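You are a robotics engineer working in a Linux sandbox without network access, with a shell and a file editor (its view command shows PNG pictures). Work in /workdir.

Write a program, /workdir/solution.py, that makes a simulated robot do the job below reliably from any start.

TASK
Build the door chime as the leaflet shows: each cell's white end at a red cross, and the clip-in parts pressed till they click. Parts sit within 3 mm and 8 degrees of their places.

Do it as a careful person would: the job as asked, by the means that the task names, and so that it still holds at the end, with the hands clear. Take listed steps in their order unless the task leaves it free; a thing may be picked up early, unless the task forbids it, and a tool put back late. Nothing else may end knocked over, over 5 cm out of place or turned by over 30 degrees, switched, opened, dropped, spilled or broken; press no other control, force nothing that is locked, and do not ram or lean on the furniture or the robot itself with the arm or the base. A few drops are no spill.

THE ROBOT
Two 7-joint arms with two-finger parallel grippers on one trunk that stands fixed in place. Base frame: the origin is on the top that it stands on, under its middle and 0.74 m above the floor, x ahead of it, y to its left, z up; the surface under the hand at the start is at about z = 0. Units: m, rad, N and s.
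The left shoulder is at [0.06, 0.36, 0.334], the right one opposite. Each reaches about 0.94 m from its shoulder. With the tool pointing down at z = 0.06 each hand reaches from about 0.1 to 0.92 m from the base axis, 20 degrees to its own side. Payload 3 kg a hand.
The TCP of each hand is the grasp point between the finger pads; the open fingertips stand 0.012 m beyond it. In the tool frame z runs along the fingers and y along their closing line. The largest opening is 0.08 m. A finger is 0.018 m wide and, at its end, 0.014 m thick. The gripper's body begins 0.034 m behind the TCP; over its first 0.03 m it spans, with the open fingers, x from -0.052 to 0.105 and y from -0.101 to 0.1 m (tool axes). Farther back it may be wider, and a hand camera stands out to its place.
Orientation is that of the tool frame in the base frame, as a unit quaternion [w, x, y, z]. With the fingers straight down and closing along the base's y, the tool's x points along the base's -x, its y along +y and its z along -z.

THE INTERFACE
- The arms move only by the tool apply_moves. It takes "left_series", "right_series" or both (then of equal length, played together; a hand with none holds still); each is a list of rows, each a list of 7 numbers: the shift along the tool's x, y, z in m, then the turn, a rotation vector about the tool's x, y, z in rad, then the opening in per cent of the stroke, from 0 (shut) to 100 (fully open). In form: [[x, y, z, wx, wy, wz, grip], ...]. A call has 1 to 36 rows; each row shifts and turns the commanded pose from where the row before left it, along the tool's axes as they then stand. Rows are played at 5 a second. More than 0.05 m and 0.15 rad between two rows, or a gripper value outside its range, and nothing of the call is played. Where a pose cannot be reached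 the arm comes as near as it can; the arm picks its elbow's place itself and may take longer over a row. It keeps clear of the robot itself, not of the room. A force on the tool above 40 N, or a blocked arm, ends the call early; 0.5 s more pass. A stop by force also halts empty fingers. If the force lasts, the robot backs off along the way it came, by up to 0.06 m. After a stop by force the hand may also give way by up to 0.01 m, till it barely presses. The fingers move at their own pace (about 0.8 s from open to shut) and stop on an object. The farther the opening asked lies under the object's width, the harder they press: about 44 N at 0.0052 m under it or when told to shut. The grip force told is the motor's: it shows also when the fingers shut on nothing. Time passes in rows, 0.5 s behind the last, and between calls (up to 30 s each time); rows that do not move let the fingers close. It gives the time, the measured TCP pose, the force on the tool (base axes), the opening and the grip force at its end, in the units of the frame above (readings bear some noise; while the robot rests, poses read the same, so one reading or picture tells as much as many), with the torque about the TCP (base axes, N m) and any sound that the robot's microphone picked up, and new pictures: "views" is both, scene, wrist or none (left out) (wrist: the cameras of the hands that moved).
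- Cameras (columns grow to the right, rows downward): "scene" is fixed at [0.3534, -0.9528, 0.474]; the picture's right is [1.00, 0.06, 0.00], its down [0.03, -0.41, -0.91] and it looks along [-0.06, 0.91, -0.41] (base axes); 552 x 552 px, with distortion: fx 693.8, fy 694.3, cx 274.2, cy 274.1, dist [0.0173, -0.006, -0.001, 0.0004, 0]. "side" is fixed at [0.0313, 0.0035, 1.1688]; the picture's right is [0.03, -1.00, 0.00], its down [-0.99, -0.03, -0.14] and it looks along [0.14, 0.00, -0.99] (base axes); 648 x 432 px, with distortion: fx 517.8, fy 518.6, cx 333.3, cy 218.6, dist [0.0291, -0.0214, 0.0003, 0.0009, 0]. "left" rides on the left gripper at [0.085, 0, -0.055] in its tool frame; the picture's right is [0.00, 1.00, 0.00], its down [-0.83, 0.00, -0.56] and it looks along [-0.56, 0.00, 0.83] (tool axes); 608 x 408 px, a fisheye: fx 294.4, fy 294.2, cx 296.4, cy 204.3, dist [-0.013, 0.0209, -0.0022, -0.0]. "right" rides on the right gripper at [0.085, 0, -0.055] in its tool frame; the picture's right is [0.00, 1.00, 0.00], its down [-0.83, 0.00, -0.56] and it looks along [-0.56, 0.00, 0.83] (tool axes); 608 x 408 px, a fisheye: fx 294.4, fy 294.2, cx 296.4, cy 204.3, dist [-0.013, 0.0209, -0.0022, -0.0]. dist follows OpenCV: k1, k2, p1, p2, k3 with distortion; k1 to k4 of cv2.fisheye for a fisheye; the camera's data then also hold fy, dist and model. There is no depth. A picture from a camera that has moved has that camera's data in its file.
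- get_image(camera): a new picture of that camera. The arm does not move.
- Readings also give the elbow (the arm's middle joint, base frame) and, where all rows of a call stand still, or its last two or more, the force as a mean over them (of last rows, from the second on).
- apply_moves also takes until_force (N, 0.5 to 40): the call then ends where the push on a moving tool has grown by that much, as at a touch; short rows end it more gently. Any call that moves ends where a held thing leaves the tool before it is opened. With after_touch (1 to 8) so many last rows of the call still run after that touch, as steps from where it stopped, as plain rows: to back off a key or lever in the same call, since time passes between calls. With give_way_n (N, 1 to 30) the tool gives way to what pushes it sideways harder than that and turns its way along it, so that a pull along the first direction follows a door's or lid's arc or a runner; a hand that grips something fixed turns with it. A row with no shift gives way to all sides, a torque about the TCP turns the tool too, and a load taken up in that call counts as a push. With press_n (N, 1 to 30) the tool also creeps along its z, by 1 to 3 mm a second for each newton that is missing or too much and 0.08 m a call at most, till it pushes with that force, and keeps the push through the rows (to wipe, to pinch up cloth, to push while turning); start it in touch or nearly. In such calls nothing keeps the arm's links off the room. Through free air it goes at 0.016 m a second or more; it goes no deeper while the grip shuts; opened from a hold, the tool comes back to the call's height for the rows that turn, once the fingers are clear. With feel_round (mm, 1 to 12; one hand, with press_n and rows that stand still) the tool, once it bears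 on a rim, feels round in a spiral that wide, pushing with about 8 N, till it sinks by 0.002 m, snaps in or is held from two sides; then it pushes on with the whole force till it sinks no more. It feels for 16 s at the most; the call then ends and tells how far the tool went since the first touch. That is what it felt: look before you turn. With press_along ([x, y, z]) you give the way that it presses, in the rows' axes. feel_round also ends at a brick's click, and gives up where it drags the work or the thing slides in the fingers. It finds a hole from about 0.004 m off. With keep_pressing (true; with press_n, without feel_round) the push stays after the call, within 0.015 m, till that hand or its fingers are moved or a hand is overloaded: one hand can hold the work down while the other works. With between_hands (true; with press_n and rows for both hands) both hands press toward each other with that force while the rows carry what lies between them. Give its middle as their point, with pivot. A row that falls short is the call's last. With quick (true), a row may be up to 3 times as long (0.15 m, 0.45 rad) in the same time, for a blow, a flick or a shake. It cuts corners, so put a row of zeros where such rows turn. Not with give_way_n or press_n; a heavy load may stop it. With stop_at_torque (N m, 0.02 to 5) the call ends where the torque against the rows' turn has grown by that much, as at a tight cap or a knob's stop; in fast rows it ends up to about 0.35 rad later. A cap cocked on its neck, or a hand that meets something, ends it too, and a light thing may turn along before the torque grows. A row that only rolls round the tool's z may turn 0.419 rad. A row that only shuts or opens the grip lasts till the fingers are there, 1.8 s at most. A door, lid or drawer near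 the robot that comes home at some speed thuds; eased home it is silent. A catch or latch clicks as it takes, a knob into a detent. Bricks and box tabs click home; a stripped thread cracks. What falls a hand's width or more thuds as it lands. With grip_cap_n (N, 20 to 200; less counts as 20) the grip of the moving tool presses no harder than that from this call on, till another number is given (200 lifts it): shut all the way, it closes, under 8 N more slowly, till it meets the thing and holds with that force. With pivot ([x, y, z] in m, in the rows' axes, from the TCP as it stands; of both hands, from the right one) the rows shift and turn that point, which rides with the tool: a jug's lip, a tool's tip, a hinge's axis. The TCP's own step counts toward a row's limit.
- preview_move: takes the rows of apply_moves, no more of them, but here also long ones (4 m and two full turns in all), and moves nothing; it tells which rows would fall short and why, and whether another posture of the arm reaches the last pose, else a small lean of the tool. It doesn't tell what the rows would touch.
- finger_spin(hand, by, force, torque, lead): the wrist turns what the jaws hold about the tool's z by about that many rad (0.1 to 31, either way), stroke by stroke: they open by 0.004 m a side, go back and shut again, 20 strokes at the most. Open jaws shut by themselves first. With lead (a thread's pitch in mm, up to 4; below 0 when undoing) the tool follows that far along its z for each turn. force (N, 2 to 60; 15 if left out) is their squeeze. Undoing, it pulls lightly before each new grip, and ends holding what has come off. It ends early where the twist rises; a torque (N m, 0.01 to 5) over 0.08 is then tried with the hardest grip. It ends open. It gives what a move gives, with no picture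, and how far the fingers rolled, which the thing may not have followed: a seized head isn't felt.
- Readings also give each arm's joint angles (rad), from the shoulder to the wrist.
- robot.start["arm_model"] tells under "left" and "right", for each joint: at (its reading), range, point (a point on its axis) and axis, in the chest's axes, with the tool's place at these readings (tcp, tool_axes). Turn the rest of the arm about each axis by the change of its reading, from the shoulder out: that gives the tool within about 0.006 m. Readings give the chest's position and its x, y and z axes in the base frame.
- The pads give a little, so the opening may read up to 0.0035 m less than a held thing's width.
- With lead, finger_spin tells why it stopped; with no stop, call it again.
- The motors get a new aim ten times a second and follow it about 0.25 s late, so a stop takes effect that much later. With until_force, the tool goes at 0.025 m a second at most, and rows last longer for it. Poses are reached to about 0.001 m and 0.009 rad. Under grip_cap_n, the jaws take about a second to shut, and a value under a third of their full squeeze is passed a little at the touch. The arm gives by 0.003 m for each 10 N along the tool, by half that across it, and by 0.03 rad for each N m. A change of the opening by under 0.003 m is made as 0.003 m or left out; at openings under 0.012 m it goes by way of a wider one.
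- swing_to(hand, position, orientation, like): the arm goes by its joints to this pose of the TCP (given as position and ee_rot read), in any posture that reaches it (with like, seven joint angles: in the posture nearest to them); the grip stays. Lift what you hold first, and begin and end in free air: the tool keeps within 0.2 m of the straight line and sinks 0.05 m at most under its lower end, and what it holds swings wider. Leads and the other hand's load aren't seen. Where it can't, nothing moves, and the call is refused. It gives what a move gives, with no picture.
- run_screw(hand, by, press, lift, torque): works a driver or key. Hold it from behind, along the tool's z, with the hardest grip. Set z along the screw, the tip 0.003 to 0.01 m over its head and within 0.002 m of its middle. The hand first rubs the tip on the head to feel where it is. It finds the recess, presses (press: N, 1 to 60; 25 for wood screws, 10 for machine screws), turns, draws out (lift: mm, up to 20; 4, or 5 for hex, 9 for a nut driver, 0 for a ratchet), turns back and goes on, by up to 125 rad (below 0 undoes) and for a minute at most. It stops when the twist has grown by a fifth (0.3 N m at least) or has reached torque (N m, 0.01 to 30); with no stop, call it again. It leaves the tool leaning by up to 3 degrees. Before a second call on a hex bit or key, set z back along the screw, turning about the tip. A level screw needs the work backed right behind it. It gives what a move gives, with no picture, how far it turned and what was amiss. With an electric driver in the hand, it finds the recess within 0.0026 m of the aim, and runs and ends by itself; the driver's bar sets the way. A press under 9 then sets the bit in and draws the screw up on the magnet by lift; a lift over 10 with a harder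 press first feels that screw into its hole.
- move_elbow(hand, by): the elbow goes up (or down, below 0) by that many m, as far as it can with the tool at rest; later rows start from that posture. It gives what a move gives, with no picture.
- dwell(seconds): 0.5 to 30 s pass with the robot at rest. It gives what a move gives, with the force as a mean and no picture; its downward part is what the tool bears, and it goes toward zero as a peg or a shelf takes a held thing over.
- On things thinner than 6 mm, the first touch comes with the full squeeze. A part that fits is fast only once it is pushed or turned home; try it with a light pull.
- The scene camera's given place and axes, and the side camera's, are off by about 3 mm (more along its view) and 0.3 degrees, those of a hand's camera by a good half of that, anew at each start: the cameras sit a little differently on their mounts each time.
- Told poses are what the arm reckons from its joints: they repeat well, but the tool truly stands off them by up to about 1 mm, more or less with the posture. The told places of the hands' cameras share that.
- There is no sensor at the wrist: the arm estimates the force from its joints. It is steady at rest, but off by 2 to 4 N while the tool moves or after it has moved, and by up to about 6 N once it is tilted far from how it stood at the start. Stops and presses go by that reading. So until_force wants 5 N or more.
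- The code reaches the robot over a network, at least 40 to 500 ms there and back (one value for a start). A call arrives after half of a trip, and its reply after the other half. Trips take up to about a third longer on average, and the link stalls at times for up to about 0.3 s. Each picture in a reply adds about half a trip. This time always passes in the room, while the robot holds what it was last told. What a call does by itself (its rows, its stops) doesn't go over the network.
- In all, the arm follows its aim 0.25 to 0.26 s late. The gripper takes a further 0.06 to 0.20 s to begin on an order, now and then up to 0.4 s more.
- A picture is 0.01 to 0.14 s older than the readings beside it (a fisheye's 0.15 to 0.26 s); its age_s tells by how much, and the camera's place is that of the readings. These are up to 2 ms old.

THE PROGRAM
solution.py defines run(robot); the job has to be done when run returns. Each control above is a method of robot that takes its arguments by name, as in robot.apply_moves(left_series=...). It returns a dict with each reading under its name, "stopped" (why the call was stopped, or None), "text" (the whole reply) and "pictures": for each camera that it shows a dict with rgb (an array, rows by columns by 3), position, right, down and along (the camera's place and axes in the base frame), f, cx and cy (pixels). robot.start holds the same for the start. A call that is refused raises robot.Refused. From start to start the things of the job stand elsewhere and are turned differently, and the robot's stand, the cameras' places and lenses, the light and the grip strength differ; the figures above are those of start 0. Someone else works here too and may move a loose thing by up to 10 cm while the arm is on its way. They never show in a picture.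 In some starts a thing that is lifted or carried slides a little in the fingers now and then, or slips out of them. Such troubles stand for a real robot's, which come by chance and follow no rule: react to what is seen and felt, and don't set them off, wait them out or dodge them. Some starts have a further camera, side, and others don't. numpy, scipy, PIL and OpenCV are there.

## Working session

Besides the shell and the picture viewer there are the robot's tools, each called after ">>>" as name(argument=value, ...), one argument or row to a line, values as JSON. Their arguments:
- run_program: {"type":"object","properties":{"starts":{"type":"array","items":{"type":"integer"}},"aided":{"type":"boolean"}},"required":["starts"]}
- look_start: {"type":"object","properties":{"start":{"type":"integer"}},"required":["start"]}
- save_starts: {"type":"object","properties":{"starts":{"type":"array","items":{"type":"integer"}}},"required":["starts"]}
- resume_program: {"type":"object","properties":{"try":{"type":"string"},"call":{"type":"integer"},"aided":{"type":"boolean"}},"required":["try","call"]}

Start 0 reads:
clock: 0.0
left_position: [0.5057, 0.4424, 0.3278]
left_ee_rot: [0.0, 0.0, 1.0, 0.0]
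left_ft_force: [0.0, 0.0, 0.0]
left_ft_torque: [0.0, 0.0, 0.0]
left_width: 0.08
left_grip_force: 0.0
left_joint angles: [-0.182, -0.278, -0.002, 2.384, 0.0, 1.033, -0.183]
left_elbow: [0.0531, 0.3591, 0.6612]
right_position: [0.5575, -0.0438, 0.3374]
right_ee_rot: [0.001, 0.001, 1.0, 0.0]
right_ft_force: [0.0, 0.0, 0.0]
right_ft_torque: [0.0, 0.0, 0.0]
right_width: 0.08
right_grip_force: 0.2
right_joint angles: [0.482, 0.12, 0.089, 1.902, -0.014, 1.117, 0.576]
right_elbow: [0.1632, -0.2979, 0.638]
chest position: [0.0001, -0.0, 0.334]
chest axes: [[1.0, 0.0, 0.0], [0.0, 1.0, 0.0], [0.0, 0.0, 1.0]]
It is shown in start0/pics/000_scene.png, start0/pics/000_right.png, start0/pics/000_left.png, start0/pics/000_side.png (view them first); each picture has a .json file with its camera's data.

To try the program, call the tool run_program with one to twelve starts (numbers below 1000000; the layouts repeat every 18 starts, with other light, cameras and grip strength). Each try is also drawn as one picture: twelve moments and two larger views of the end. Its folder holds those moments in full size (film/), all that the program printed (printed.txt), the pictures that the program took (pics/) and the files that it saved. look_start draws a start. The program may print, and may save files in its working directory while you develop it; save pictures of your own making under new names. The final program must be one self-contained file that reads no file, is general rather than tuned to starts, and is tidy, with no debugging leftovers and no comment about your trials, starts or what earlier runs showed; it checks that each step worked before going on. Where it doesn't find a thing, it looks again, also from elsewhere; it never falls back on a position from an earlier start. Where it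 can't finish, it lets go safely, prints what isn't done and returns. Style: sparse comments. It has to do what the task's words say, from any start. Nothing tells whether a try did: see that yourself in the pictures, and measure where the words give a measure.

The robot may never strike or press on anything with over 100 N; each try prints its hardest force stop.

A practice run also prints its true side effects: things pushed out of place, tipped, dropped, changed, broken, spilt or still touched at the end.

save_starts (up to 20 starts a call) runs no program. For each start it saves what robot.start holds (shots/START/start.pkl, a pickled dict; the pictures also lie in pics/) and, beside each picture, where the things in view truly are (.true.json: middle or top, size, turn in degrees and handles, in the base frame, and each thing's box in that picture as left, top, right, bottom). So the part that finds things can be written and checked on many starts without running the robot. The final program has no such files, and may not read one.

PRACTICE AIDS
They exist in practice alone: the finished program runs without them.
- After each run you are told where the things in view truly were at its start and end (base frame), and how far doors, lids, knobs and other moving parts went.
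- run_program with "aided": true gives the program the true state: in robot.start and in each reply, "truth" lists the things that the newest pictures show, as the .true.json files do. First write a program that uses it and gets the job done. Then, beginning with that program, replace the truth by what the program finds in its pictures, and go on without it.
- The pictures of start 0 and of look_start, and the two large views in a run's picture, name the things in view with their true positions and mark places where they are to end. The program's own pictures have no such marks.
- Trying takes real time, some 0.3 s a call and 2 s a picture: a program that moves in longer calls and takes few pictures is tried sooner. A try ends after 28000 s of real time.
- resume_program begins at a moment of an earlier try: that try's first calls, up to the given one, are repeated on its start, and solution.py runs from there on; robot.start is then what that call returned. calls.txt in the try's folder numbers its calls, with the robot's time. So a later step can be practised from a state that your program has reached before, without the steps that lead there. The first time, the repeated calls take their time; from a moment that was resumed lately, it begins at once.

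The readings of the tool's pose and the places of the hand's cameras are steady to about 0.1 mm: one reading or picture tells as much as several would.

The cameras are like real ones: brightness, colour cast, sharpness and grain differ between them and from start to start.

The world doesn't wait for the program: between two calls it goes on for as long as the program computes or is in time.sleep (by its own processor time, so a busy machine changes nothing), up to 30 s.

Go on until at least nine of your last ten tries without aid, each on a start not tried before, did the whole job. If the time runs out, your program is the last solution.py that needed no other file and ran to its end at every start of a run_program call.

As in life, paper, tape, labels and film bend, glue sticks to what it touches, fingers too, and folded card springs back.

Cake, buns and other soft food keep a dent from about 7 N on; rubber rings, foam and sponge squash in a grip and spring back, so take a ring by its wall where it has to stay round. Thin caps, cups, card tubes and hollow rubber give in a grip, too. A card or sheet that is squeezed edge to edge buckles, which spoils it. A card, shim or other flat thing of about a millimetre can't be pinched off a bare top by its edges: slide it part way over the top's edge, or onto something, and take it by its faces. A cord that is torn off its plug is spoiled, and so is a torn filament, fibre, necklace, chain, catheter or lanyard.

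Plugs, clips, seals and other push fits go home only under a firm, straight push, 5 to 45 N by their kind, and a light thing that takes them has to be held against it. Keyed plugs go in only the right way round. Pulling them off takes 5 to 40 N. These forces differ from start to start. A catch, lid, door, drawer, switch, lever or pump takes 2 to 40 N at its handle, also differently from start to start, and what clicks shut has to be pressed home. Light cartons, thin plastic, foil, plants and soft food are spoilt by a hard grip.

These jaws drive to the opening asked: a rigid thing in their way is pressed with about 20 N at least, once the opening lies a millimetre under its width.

```bash
cd /workdir; ls -laR . | head -50; cat start0/pics/*.json; nproc; python3 -c "import cv2, scipy, numpy; print(cv2.__version__, scipy.__version__, numpy.__version__)"; pip list 2>/dev/null
```

```text
.:
total 16
drwxr-xr-x  4 agent agent 4096 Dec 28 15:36 .
drwxr-xr-x 22 root  root  4096 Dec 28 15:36 ..
drwxr-xr-x  2 agent agent 4096 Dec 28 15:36 pics
drwxr-xr-x  3 agent agent 4096 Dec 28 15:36 start0

./pics:
total 8
drwxr-xr-x 2 agent agent 4096 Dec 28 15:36 .
drwxr-xr-x 4 agent agent 4096 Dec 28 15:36 ..

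./start0:
total 12
drwxr-xr-x 3 agent agent 4096 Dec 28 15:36 .
drwxr-xr-x 4 agent agent 4096 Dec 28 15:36 ..
drwxr-xr-x 2 agent agent 4096 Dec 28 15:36 pics

./start0/pics:
total 1552
drwxr-xr-x 2 agent agent   4096 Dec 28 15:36 .
drwxr-xr-x 3 agent agent   4096 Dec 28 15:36 ..
-rw-r--r-- 1 agent agent    266 Jan  1  1970 000_left.json
-rw-r--r-- 1 agent agent 378212 Jan  1  1970 000_left.png
-rw-r--r-- 1 agent agent    268 Jan  1  1970 000_right.json
-rw-r--r-- 1 agent agent 344900 Jan  1  1970 000_right.png
-rw-r--r-- 1 agent agent    272 Jan  1  1970 000_scene.json
-rw-r--r-- 1 agent agent 481745 Jan  1  1970 000_scene.png
-rw-r--r-- 1 agent agent    276 Jan  1  1970 000_side.json
-rw-r--r-- 1 agent agent 350347 Jan  1  1970 000_side.png
{"position": [0.4206, 0.4413, 0.3821], "right": [-0.0009, 1.0, 0.0012], "down": [0.8264, 0.0, 0.5631], "along": [0.5631, 0.0016, -0.8264], "f": 294.4, "cx": 296.4, "cy": 204.3, "fy": 294.2, "dist": [-0.013, 0.0209, -0.0022, -0.0], "model": "fisheye", "age_s": 0.257}{"position": [0.4721, -0.0432, 0.3931], "right": [-0.0006, 1.0, 0.0008], "down": [0.826, 0.0001, 0.5637], "along": [0.5637, 0.0009, -0.826], "f": 294.4, "cx": 296.4, "cy": 204.3, "fy": 294.2, "dist": [-0.013, 0.0209, -0.0022, -0.0], "model": "fisheye", "age_s": 0.246}{"position": [0.3534, -0.9528, 0.474], "right": [0.998, 0.0631, 0.0], "down": [0.0258, -0.4074, -0.9129], "along": [-0.0576, 0.911, -0.4083], "f": 693.8, "cx": 274.2, "cy": 274.1, "fy": 694.3, "dist": [0.0173, -0.006, -0.001, 0.0004, 0], "model": "radial", "age_s": 0.042}{"position": [0.0313, 0.0035, 1.1688], "right": [0.0344, -0.9994, 0.0], "down": [-0.9892, -0.0341, -0.1424], "along": [0.1423, 0.0049, -0.9898], "f": 517.8, "cx": 333.3, "cy": 218.6, "fy": 518.6, "dist": [0.0291, -0.0214, 0.0003, 0.0009, 0], "model":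 "radial", "age_s": 0.051}2
4.12.0 1.16.1 2.3.5
```

View /workdir/start0/pics/000_scene.png

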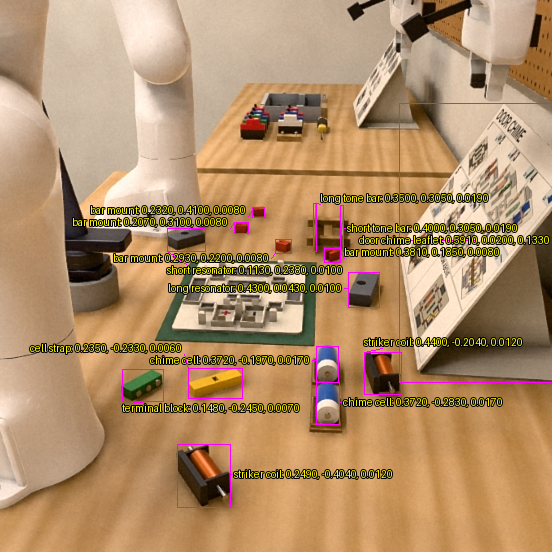

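View /workdir/start0/pics/000_right.png

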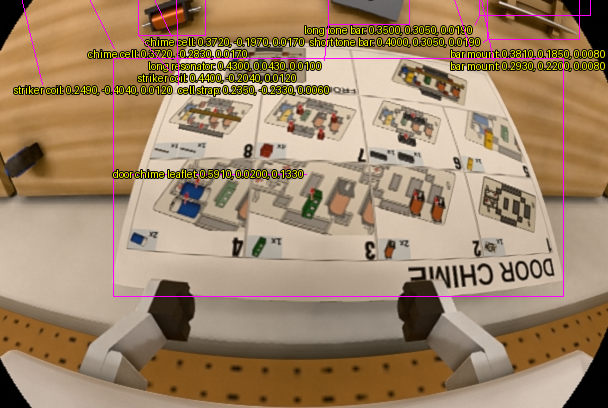

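View /workdir/start0/pics/000_left.png

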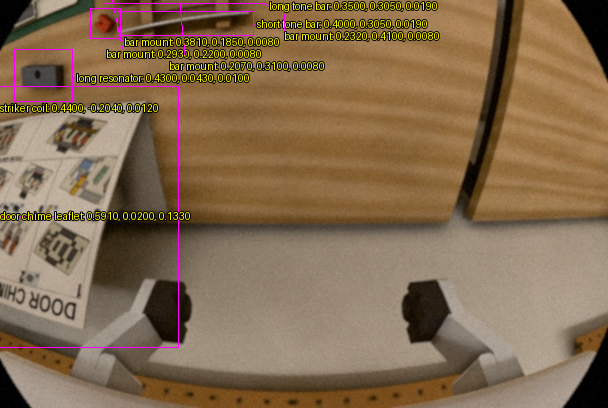

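View /workdir/start0/pics/000_side.png

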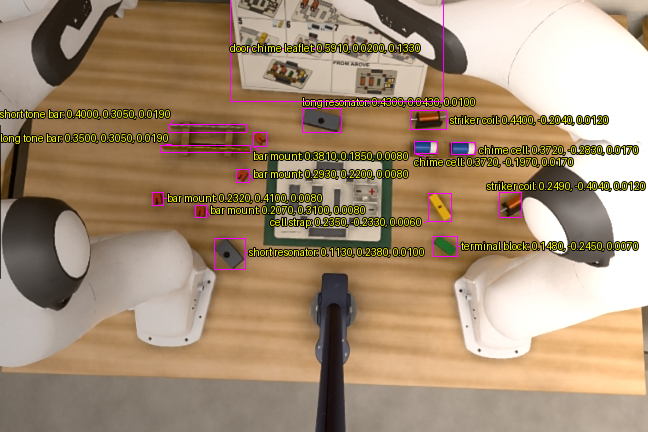

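>>> save_starts(
  starts=[0,1,2,3,4,5,6,7,8,9,10,11,12,13,14,15,16,17],
)

```text
shots/0: start.pkl, pics/000_scene.true.json, pics/000_right.true.json, pics/000_left.true.json, pics/000_side.true.json
shots/1: start.pkl, pics/000_scene.true.json, pics/000_right.true.json, pics/000_left.true.json, pics/000_side.true.json
shots/2: start.pkl, pics/000_scene.true.json, pics/000_right.true.json, pics/000_left.true.json, pics/000_side.true.json
shots/3: start.pkl, pics/000_scene.true.json, pics/000_right.true.json, pics/000_left.true.json, pics/000_side.true.json
shots/4: start.pkl, pics/000_scene.true.json, pics/000_right.true.json, pics/000_left.true.json, pics/000_side.true.json
shots/5: start.pkl, pics/000_scene.true.json, pics/000_right.true.json, pics/000_left.true.json, pics/000_side.true.json
shots/6: start.pkl, pics/000_scene.true.json, pics/000_right.true.json, pics/000_left.true.json, pics/000_side.true.json
shots/7: start.pkl, pics/000_scene.true.json, pics/000_right.true.json, pics/000_left.true.json, pics/000_side.true.json
shots/8: start.pkl, pics/000_scene.true.json, pics/000_right.true.json, pics/000_left.true.json, pics/000_side.true.json
shots/9: start.pkl, pics/000_scene.true.json, pics/000_right.true.json, pics/000_left.true.json, pics/000_side.true.json
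shots/10: start.pkl, pics/000_scene.true.json, pics/000_right.true.json, pics/000_left.true.json, pics/000_side.true.json
shots/11: start.pkl, pics/000_scene.true.json, pics/000_right.true.json, pics/000_left.true.json, pics/000_side.true.json
shots/12: start.pkl, pics/000_scene.true.json, pics/000_right.true.json, pics/000_left.true.json, pics/000_side.true.json
shots/13: start.pkl, pics/000_scene.true.json, pics/000_right.true.json, pics/000_left.true.json, pics/000_side.true.json
shots/14: start.pkl, pics/000_scene.true.json, pics/000_right.true.json, pics/000_left.true.json, pics/000_side.true.json
shots/15: start.pkl, pics/000_scene.true.json, pics/000_right.true.json, pics/000_left.true.json, pics/000_side.true.json
shots/16: start.pkl, pics/000_scene.true.json, pics/000_right.true.json, pics/000_left.true.json, pics/000_side.true.json
shots/17: start.pkl, pics/000_scene.true.json, pics/000_right.true.json, pics/000_left.true.json, pics/000_side.true.json
```

```bash
cd /workdir; ls -R shots/0; cat shots/0/pics/000_side.true.json; echo; python3 -c "
import pickle
d=pickle.load(open('shots/0/start.pkl','rb'))
for k,v in d.items():
    if k=='pictures':
        for c,p in v.items(): print(c,{a:(b if a!='rgb' else b.shape) for a,b in p.items()})
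    else: print(k,repr(v))
"
```

```text
shots/0:
pics
start.pkl

shots/0/pics:
000_left.json
000_left.png
000_left.true.json
000_right.json
000_right.png
000_right.true.json
000_scene.json
000_scene.png
000_scene.true.json
000_side.json
000_side.png
000_side.true.json
{"time_s": 0.0, "things": [{"name": "long tone bar", "centre": [0.35, 0.305, 0.019], "size": [0.2, 0.003, 0.026], "yaw": -90.0, "tilt": 0, "foot_top_z": [0.006, 0.032], "box": [160, 145, 250, 152]}, {"name": "short tone bar", "centre": [0.4, 0.305, 0.019], "size": [0.17, 0.003, 0.026], "yaw": -90.0, "tilt": 0, "foot_top_z": [0.006, 0.032], "box": [169, 124, 246, 132]}, {"name": "chime cell", "centre": [0.372, -0.197, 0.017], "size": [0.026, 0.026, 0.05], "yaw": 180.0, "tilt": 90, "foot_top_z": [0.002, 0.031], "box": [414, 141, 437, 153]}, {"name": "chime cell", "centre": [0.372, -0.283, 0.017], "size": [0.026, 0.026, 0.05], "yaw": 180.0, "tilt": 90, "foot_top_z": [0.002, 0.031], "box": [451, 142, 475, 154]}, {"name": "bar mount", "centre": [0.381, 0.185, 0.008], "size": [0.016, 0.018, 0.023], "yaw": 45.0, "tilt": 90, "foot_top_z": [0.0, 0.016], "box": [253, 132, 266, 146]}, {"name": "bar mount", "centre": [0.293, 0.22, 0.008], "size": [0.016, 0.018, 0.023], "yaw": -30.0, "tilt": 90, "foot_top_z": [0.0, 0.016], "box": [236, 169, 249, 182]}, {"name": "bar mount", "centre": [0.207, 0.31, 0.008], "size": [0.016, 0.018, 0.023], "yaw": -2.0, "tilt": 90, "foot_top_z": [0.0, 0.016], "box": [195, 205, 206, 217]}, {"name": "bar mount", "centre": [0.232, 0.41, 0.008], "size": [0.016, 0.018, 0.023], "yaw": 13.0, "tilt": 90, "foot_top_z": [0.0, 0.016], "box": [152, 192, 163, 205]}, {"name": "long resonator", "centre": [0.43, 0.043, 0.01], "size": [0.084, 0.02, 0.034], "yaw": -103.0, "tilt": 90, "foot_top_z": [0.0, 0.02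], "box": [302, 108, 341, 132]}, {"name": "short resonator", "centre": [0.113, 0.238, 0.01], "size": [0.062, 0.02, 0.034], "yaw": -137.0, "tilt": 90, "foot_top_z": [0.0, 0.02], "box": [214, 238, 245, 269]}, {"name": "striker coil", "centre": [0.44, -0.204, 0.012], "size": [0.024, 0.084, 0.033], "yaw": 7.0, "tilt": 90, "foot_top_z": [0.0, 0.024], "box": [410, 110, 446, 129]}, {"name": "striker coil", "centre": [0.249, -0.404, 0.012], "size": [0.024, 0.084, 0.033], "yaw": 33.0, "tilt": 90, "foot_top_z": [0.0, 0.024], "box": [499, 192, 521, 217]}, {"name": "terminal block", "centre": [0.148, -0.245, 0.007], "size": [0.014, 0.048, 0.022], "yaw": -36.0, "tilt": 90, "foot_top_z": [0.0, 0.014], "box": [433, 236, 457, 256]}, {"name": "cell strap", "centre": [0.235, -0.233, 0.006], "size": [0.018, 0.064, 0.012], "yaw": 124.0, "tilt": 0, "foot_top_z": [0.0, 0.012], "box": [428, 193, 451, 221]}, {"name": "door chime leaflet", "centre": [0.591, 0.02, 0.133], "size": [0.42, 0.193, 0.265], "yaw": -92.0, "tilt": 0, "foot_top_z": [0.0, 0.265], "box": [230, -6, 443, 101]}]}
stopped None
text 'clock: 0.0\nleft_position: [0.5057, 0.4424, 0.3278]\nleft_ee_rot: [0.0, 0.0, 1.0, 0.0]\nleft_ft_force: [0.0, 0.0, 0.0]\nleft_ft_torque: [0.0, 0.0, 0.0]\nleft_width: 0.08\nleft_grip_force: 0.0\nleft_joint angles: [-0.182, -0.278, -0.002, 2.384, 0.0, 1.033, -0.183]\nleft_elbow: [0.0531, 0.3591, 0.6612]\nright_position: [0.5575, -0.0438, 0.3374]\nright_ee_rot: [0.001, 0.001, 1.0, 0.0]\nright_ft_force: [0.0, 0.0, 0.0]\nright_ft_torque: [0.0, 0.0, 0.0]\nright_width: 0.08\nright_grip_force: 0.2\nright_joint angles: [0.482, 0.12, 0.089, 1.902, -0.014, 1.117, 0.576]\nright_elbow: [0.1632, -0.2979, 0.638]\nchest position: [0.0001, -0.0, 0.334]\nchest axes: [[1.0, 0.0, 0.0], [0.0, 1.0, 0.0], [0.0, 0.0, 1.0]]'
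clock 0.0
left_position [0.5057, 0.4424, 0.3278]
left_ee_rot [0.0, 0.0, 1.0, 0.0]
left_ft_force [0.0, 0.0, 0.0]
left_ft_torque [0.0, 0.0, 0.0]
left_width 0.08
left_grip_force 0.0
left_joint angles [-0.182, -0.278, -0.002, 2.384, 0.0, 1.033, -0.183]
left_elbow [0.0531, 0.3591, 0.6612]
right_position [0.5575, -0.0438, 0.3374]
right_ee_rot [0.001, 0.001, 1.0, 0.0]
right_ft_force [0.0, 0.0, 0.0]
right_ft_torque [0.0, 0.0, 0.0]
right_width 0.08
right_grip_force 0.2
right_joint angles [0.482, 0.12, 0.089, 1.902, -0.014, 1.117, 0.576]
right_elbow [0.1632, -0.2979, 0.638]
chest position [0.0001, -0.0, 0.334]
chest axes [[1.0, 0.0, 0.0], [0.0, 1.0, 0.0], [0.0, 0.0, 1.0]]
scene {'position': array([ 0.3534, -0.9528,  0.474 ]), 'right': array([0.998 , 0.0631, 0.    ]), 'down': array([ 0.0258, -0.4074, -0.9129]), 'along': array([-0.0576,  0.911 , -0.4083]), 'f': 693.8, 'cx': 274.2, 'cy': 274.1, 'fy': 694.3, 'dist': array([ 0.0173, -0.006 , -0.001 ,  0.0004,  0.    ]), 'model': 'radial', 'age_s': 0.042, 'rgb': (552, 552, 3)}
right {'position': array([ 0.4721, -0.0432,  0.3931]), 'right': array([-6.e-04,  1.e+00,  8.e-04]), 'down': array([8.260e-01, 1.000e-04, 5.637e-01]), 'along': array([ 0.5637,  0.0009, -0.826 ]), 'f': 294.4, 'cx': 296.4, 'cy': 204.3, 'fy': 294.2, 'dist': array([-0.013 ,  0.0209, -0.0022, -0.    ]), 'model': 'fisheye', 'age_s': 0.246, 'rgb': (408, 608, 3)}
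left {'position': array([0.4206, 0.4413, 0.3821]), 'right': array([-9.0e-04,  1.0e+00,  1.2e-03]), 'down': array([0.8264, 0.    , 0.5631]), 'along': array([ 0.5631,  0.0016, -0.8264]), 'f': 294.4, 'cx': 296.4, 'cy': 204.3, 'fy': 294.2, 'dist': array([-0.013 ,  0.0209, -0.0022, -0.    ]), 'model': 'fisheye', 'age_s': 0.257, 'rgb': (408, 608, 3)}
side {'position': array([0.0313, 0.0035, 1.1688]), 'right': array([ 0.0344, -0.9994,  0.    ]), 'down': array([-0.9892, -0.0341, -0.1424]), 'along': array([ 0.1423,  0.0049, -0.9898]), 'f': 517.8, 'cx': 333.3, 'cy': 218.6, 'fy': 518.6, 'dist': array([ 0.0291, -0.0214,  0.0003,  0.0009,  0.    ]), 'model': 'radial', 'age_s': 0.051, 'rgb': (432, 648, 3)}
arm_model {'left': {'at': [-0.18169, -0.27681, -0.00105, 2.38482, -0.00035, 1.03289, -0.18291], 'range': [[-2.86234, 2.86234], [-1.72788, 1.72788], [-2.86234, 2.86234], [0.10472, 3.03687], [-2.86234, 2.86234], [-0.57596, 3.12414], [-3.64774, 2.07694]], 'point': [[0.06, 0.36, 0.0], [0.06, 0.36, 0.0], [-0.0249, 0.3444, 0.304], [0.0531, 0.3588, 0.3266], [0.4191, 0.4264, 0.2009], [0.4191, 0.4264, 0.2009], [0.5057, 0.4424, 0.094]], 'axis': [[0.0, 0.0, -1.0], [-0.1807, 0.9835, 0.0], [0.2687, 0.0494, -0.962], [-0.1816, 0.9834, -0.0003], [-0.8449, -0.1559, 0.5117], [-0.1815, 0.9834, 0.0], [-0.0006, -0.0001, 1.0]], 'slides': [False, False, False, False, False, False, False], 'tcp': [0.5057, 0.4424, -0.006], 'tool_axes': [[-1.0, 0.0004, -0.0006], [0.0004, 1.0, 0.0001], [0.0006, 0.0001, -1.0]]}, 'right': {'at': [0.48171, 0.12113, 0.08849, 1.90206, -0.01344, 1.11771, 0.57648], 'range': [[-2.86234, 2.86234], [-1.72788, 1.72788], [-2.86234, 2.86234], [0.10472, 3.03687], [-2.86234, 2.86234], [-0.57596, 3.12414], [-3.64774, 2.07694]], 'point': [[0.06, -0.36, 0.0], [0.06, -0.36, 0.0], [0.0938, -0.3423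, 0.3137], [0.1627, -0.2981, 0.3038], [0.4834, -0.0915, 0.2103], [0.4834, -0.0915, 0.2103], [0.5574, -0.0436, 0.1034]], 'axis': [[0.0, 0.0, 1.0], [-0.4634, 0.8862, 0.0], [0.107, 0.056, 0.9927], [-0.5393, 0.842, 0.0107], [0.755, 0.4891, -0.4367], [-0.5442, 0.8389, -0.0013], [0.0017, -0.0005, -1.0]], 'slides': [False, False, False, False, False, False, False], 'tcp': [0.5576, -0.0437, 0.0034], 'tool_axes': [[-1.0, 0.001, -0.0017], [0.001, 1.0, -0.0005], [0.0017, -0.0005, -1.0]]}}
```

```bash
cd /workdir; python3 -c "
import pickle,json,glob
for s in range(18):
    d=pickle.load(open(f'shots/{s}/start.pkl','rb'))
    print(s, list(d['pictures']), d['left_position'], d['right_position'], d['pictures']['scene']['position'], d['pictures']['scene']['rgb'].shape, d['pictures']['left']['rgb'].shape,d['pictures']['left']['f'], d['pictures']['left'].get('model'), d['chest position'])
"; ls shots/*/pics | head -60
```

```text
0 ['scene', 'right', 'left', 'side'] [0.5057, 0.4424, 0.3278] [0.5575, -0.0438, 0.3374] [ 0.3534 -0.9528  0.474 ] (552, 552, 3) (408, 608, 3) 294.4 fisheye [0.0001, -0.0, 0.334]
1 ['scene', 'right', 'left', 'side'] [0.4119, 0.5021, 0.2488] [0.6274, 0.0104, 0.2417] [ 0.0221 -0.9805  0.6485] (552, 552, 3) (408, 608, 3) 294.4 fisheye [0.0001, -0.0002, 0.3339]
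2 ['scene', 'right', 'left', 'side'] [0.6292, 0.0652, 0.2606] [0.4866, -0.4249, 0.3398] [ 0.1275 -1.0567  0.4416] (552, 552, 3) (408, 608, 3) 294.4 fisheye [-0.0001, -0.0, 0.334]
3 ['scene', 'right', 'left', 'side'] [0.5486, 0.3071, 0.2514] [0.5759, -0.1809, 0.3405] [ 0.3042 -0.9247  0.3951] (552, 552, 3) (408, 608, 3) 294.4 fisheye [0.0001, 0.0, 0.3339]
4 ['scene', 'right', 'left', 'side'] [0.5933, 0.3148, 0.2376] [0.524, -0.2225, 0.2377] [0.0811 0.8269 0.4786] (552, 552, 3) (408, 608, 3) 294.4 fisheye [0.0001, -0.0001, 0.3341]
5 ['scene', 'right', 'left', 'side'] [0.3543, 0.4994, 0.2767] [0.4835, 0.0351, 0.3237] [0.2066 1.0948 0.3391] (552, 552, 3) (408, 608, 3) 294.4 fisheye [0.0002, 0.0001, 0.3339]
6 ['scene', 'right', 'left', 'side'] [0.4883, 0.3463, 0.3113] [0.6561, -0.1362, 0.287] [0.0757 0.8127 0.4392] (552, 552, 3) (408, 608, 3) 294.4 fisheye [0.0001, 0.0002, 0.334]
7 ['scene', 'right', 'left', 'side'] [0.4931, 0.2221, 0.3399] [0.4808, -0.2379, 0.3425] [ 0.1178 -1.0204  0.3351] (552, 552, 3) (408, 608, 3) 294.4 fisheye [-0.0001, 0.0001, 0.334]
8 ['scene', 'right', 'left', 'side'] [0.5554, 0.0695, 0.2644] [0.5139, -0.3733, 0.3247] [0.2076 0.7663 0.3758] (552, 552, 3) (408, 608, 3) 294.4 fisheye [0.0001, -0.0, 0.334]
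9 ['scene', 'right', 'left', 'side'] [0.5318, 0.315, 0.3383] [0.532, -0.2386, 0.2468] [ 0.0942 -0.9808  0.3504] (552, 552, 3) (408, 608, 3) 294.4 fisheye [0.0, -0.0001, 0.334]
10 ['scene', 'right', 'left', 'side'] [0.6374, 0.2245, 0.2977] [0.4779, -0.2101, 0.3014] [0.3533 0.9196 0.3525] (552, 552, 3) (408, 608, 3) 294.4 fisheye [0.0001, 0.0001, 0.3341]
11 ['scene', 'right', 'left', 'side'] [0.6332, 0.2472, 0.3197] [0.5388, -0.3516, 0.3407] [0.1575 0.797  0.5138] (552, 552, 3) (408, 608, 3) 294.4 fisheye [-0.0001, 0.0, 0.3339]
12 ['scene', 'right', 'left', 'side'] [0.6135, 0.1705, 0.3447] [0.6093, -0.2563, 0.3009] [0.2934 0.8129 0.4284] (552, 552, 3) (408, 608, 3) 294.4 fisheye [0.0, -0.0, 0.3341]
13 ['scene', 'right', 'left', 'side'] [0.6621, 0.2243, 0.3345] [0.5712, -0.2364, 0.2474] [0.0551 0.7634 0.4709] (552, 552, 3) (408, 608, 3) 294.4 fisheye [-0.0, -0.0001, 0.3338]
14 ['scene', 'right', 'left', 'side'] [0.5025, 0.4222, 0.2432] [0.5457, -0.1247, 0.2792] [0.0868 0.8841 0.5351] (552, 552, 3) (408, 608, 3) 294.4 fisheye [-0.0001, 0.0, 0.334]
15 ['scene', 'right', 'left', 'side'] [0.516, 0.3314, 0.2745] [0.6006, -0.1599, 0.2442] [0.0916 0.8052 0.4315] (552, 552, 3) (408, 608, 3) 294.4 fisheye [-0.0001, 0.0001, 0.334]
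16 ['scene', 'right', 'left', 'side'] [0.545, 0.3117, 0.3324] [0.6396, -0.1298, 0.3407] [0.414  0.8189 0.4572] (552, 552, 3) (408, 608, 3) 294.4 fisheye [-0.0, 0.0, 0.3341]
17 ['scene', 'right', 'left', 'side'] [0.5528, 0.2106, 0.2536] [0.5914, -0.1544, 0.2465] [0.0896 0.8526 0.3557] (552, 552, 3) (408, 608, 3) 294.4 fisheye [-0.0001, -0.0, 0.334]
shots/0/pics:
000_left.json
000_left.png
000_left.true.json
000_right.json
000_right.png
000_right.true.json
000_scene.json
000_scene.png
000_scene.true.json
000_side.json
000_side.png
000_side.true.json

shots/1/pics:
000_left.json
000_left.png
000_left.true.json
000_right.json
000_right.png
000_right.true.json
000_scene.json
000_scene.png
000_scene.true.json
000_side.json
000_side.png
000_side.true.json

shots/10/pics:
000_left.json
000_left.png
000_left.true.json
000_right.json
000_right.png
000_right.true.json
000_scene.json
000_scene.png
000_scene.true.json
000_side.json
000_side.png
000_side.true.json

shots/11/pics:
000_left.json
000_left.png
000_left.true.json
000_right.json
000_right.png
000_right.true.json
000_scene.json
000_scene.png
000_scene.true.json
000_side.json
000_side.png
000_side.true.json

shots/12/pics:
000_left.json
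000_left.png
000_left.true.json
```

```bash
cd /workdir; mkdir -p v; python3 -c "
import cv2,numpy as np
for g in range(3):
    ims=[cv2.imread(f'shots/{s}/pics/000_side.png') for s in range(6*g,6*g+6)]
    print([i.shape for i in ims])
    m=np.vstack([np.hstack(ims[:3]),np.hstack(ims[3:])])
    cv2.imwrite(f'v/side{g}.png',m)
"
```

```text
[(432, 648, 3), (432, 648, 3), (432, 648, 3), (432, 648, 3), (432, 648, 3), (432, 648, 3)]
[(432, 648, 3), (432, 648, 3), (432, 648, 3), (432, 648, 3), (432, 648, 3), (432, 648, 3)]
[(432, 648, 3), (432, 648, 3), (432, 648, 3), (432, 648, 3), (432, 648, 3), (432, 648, 3)]
```

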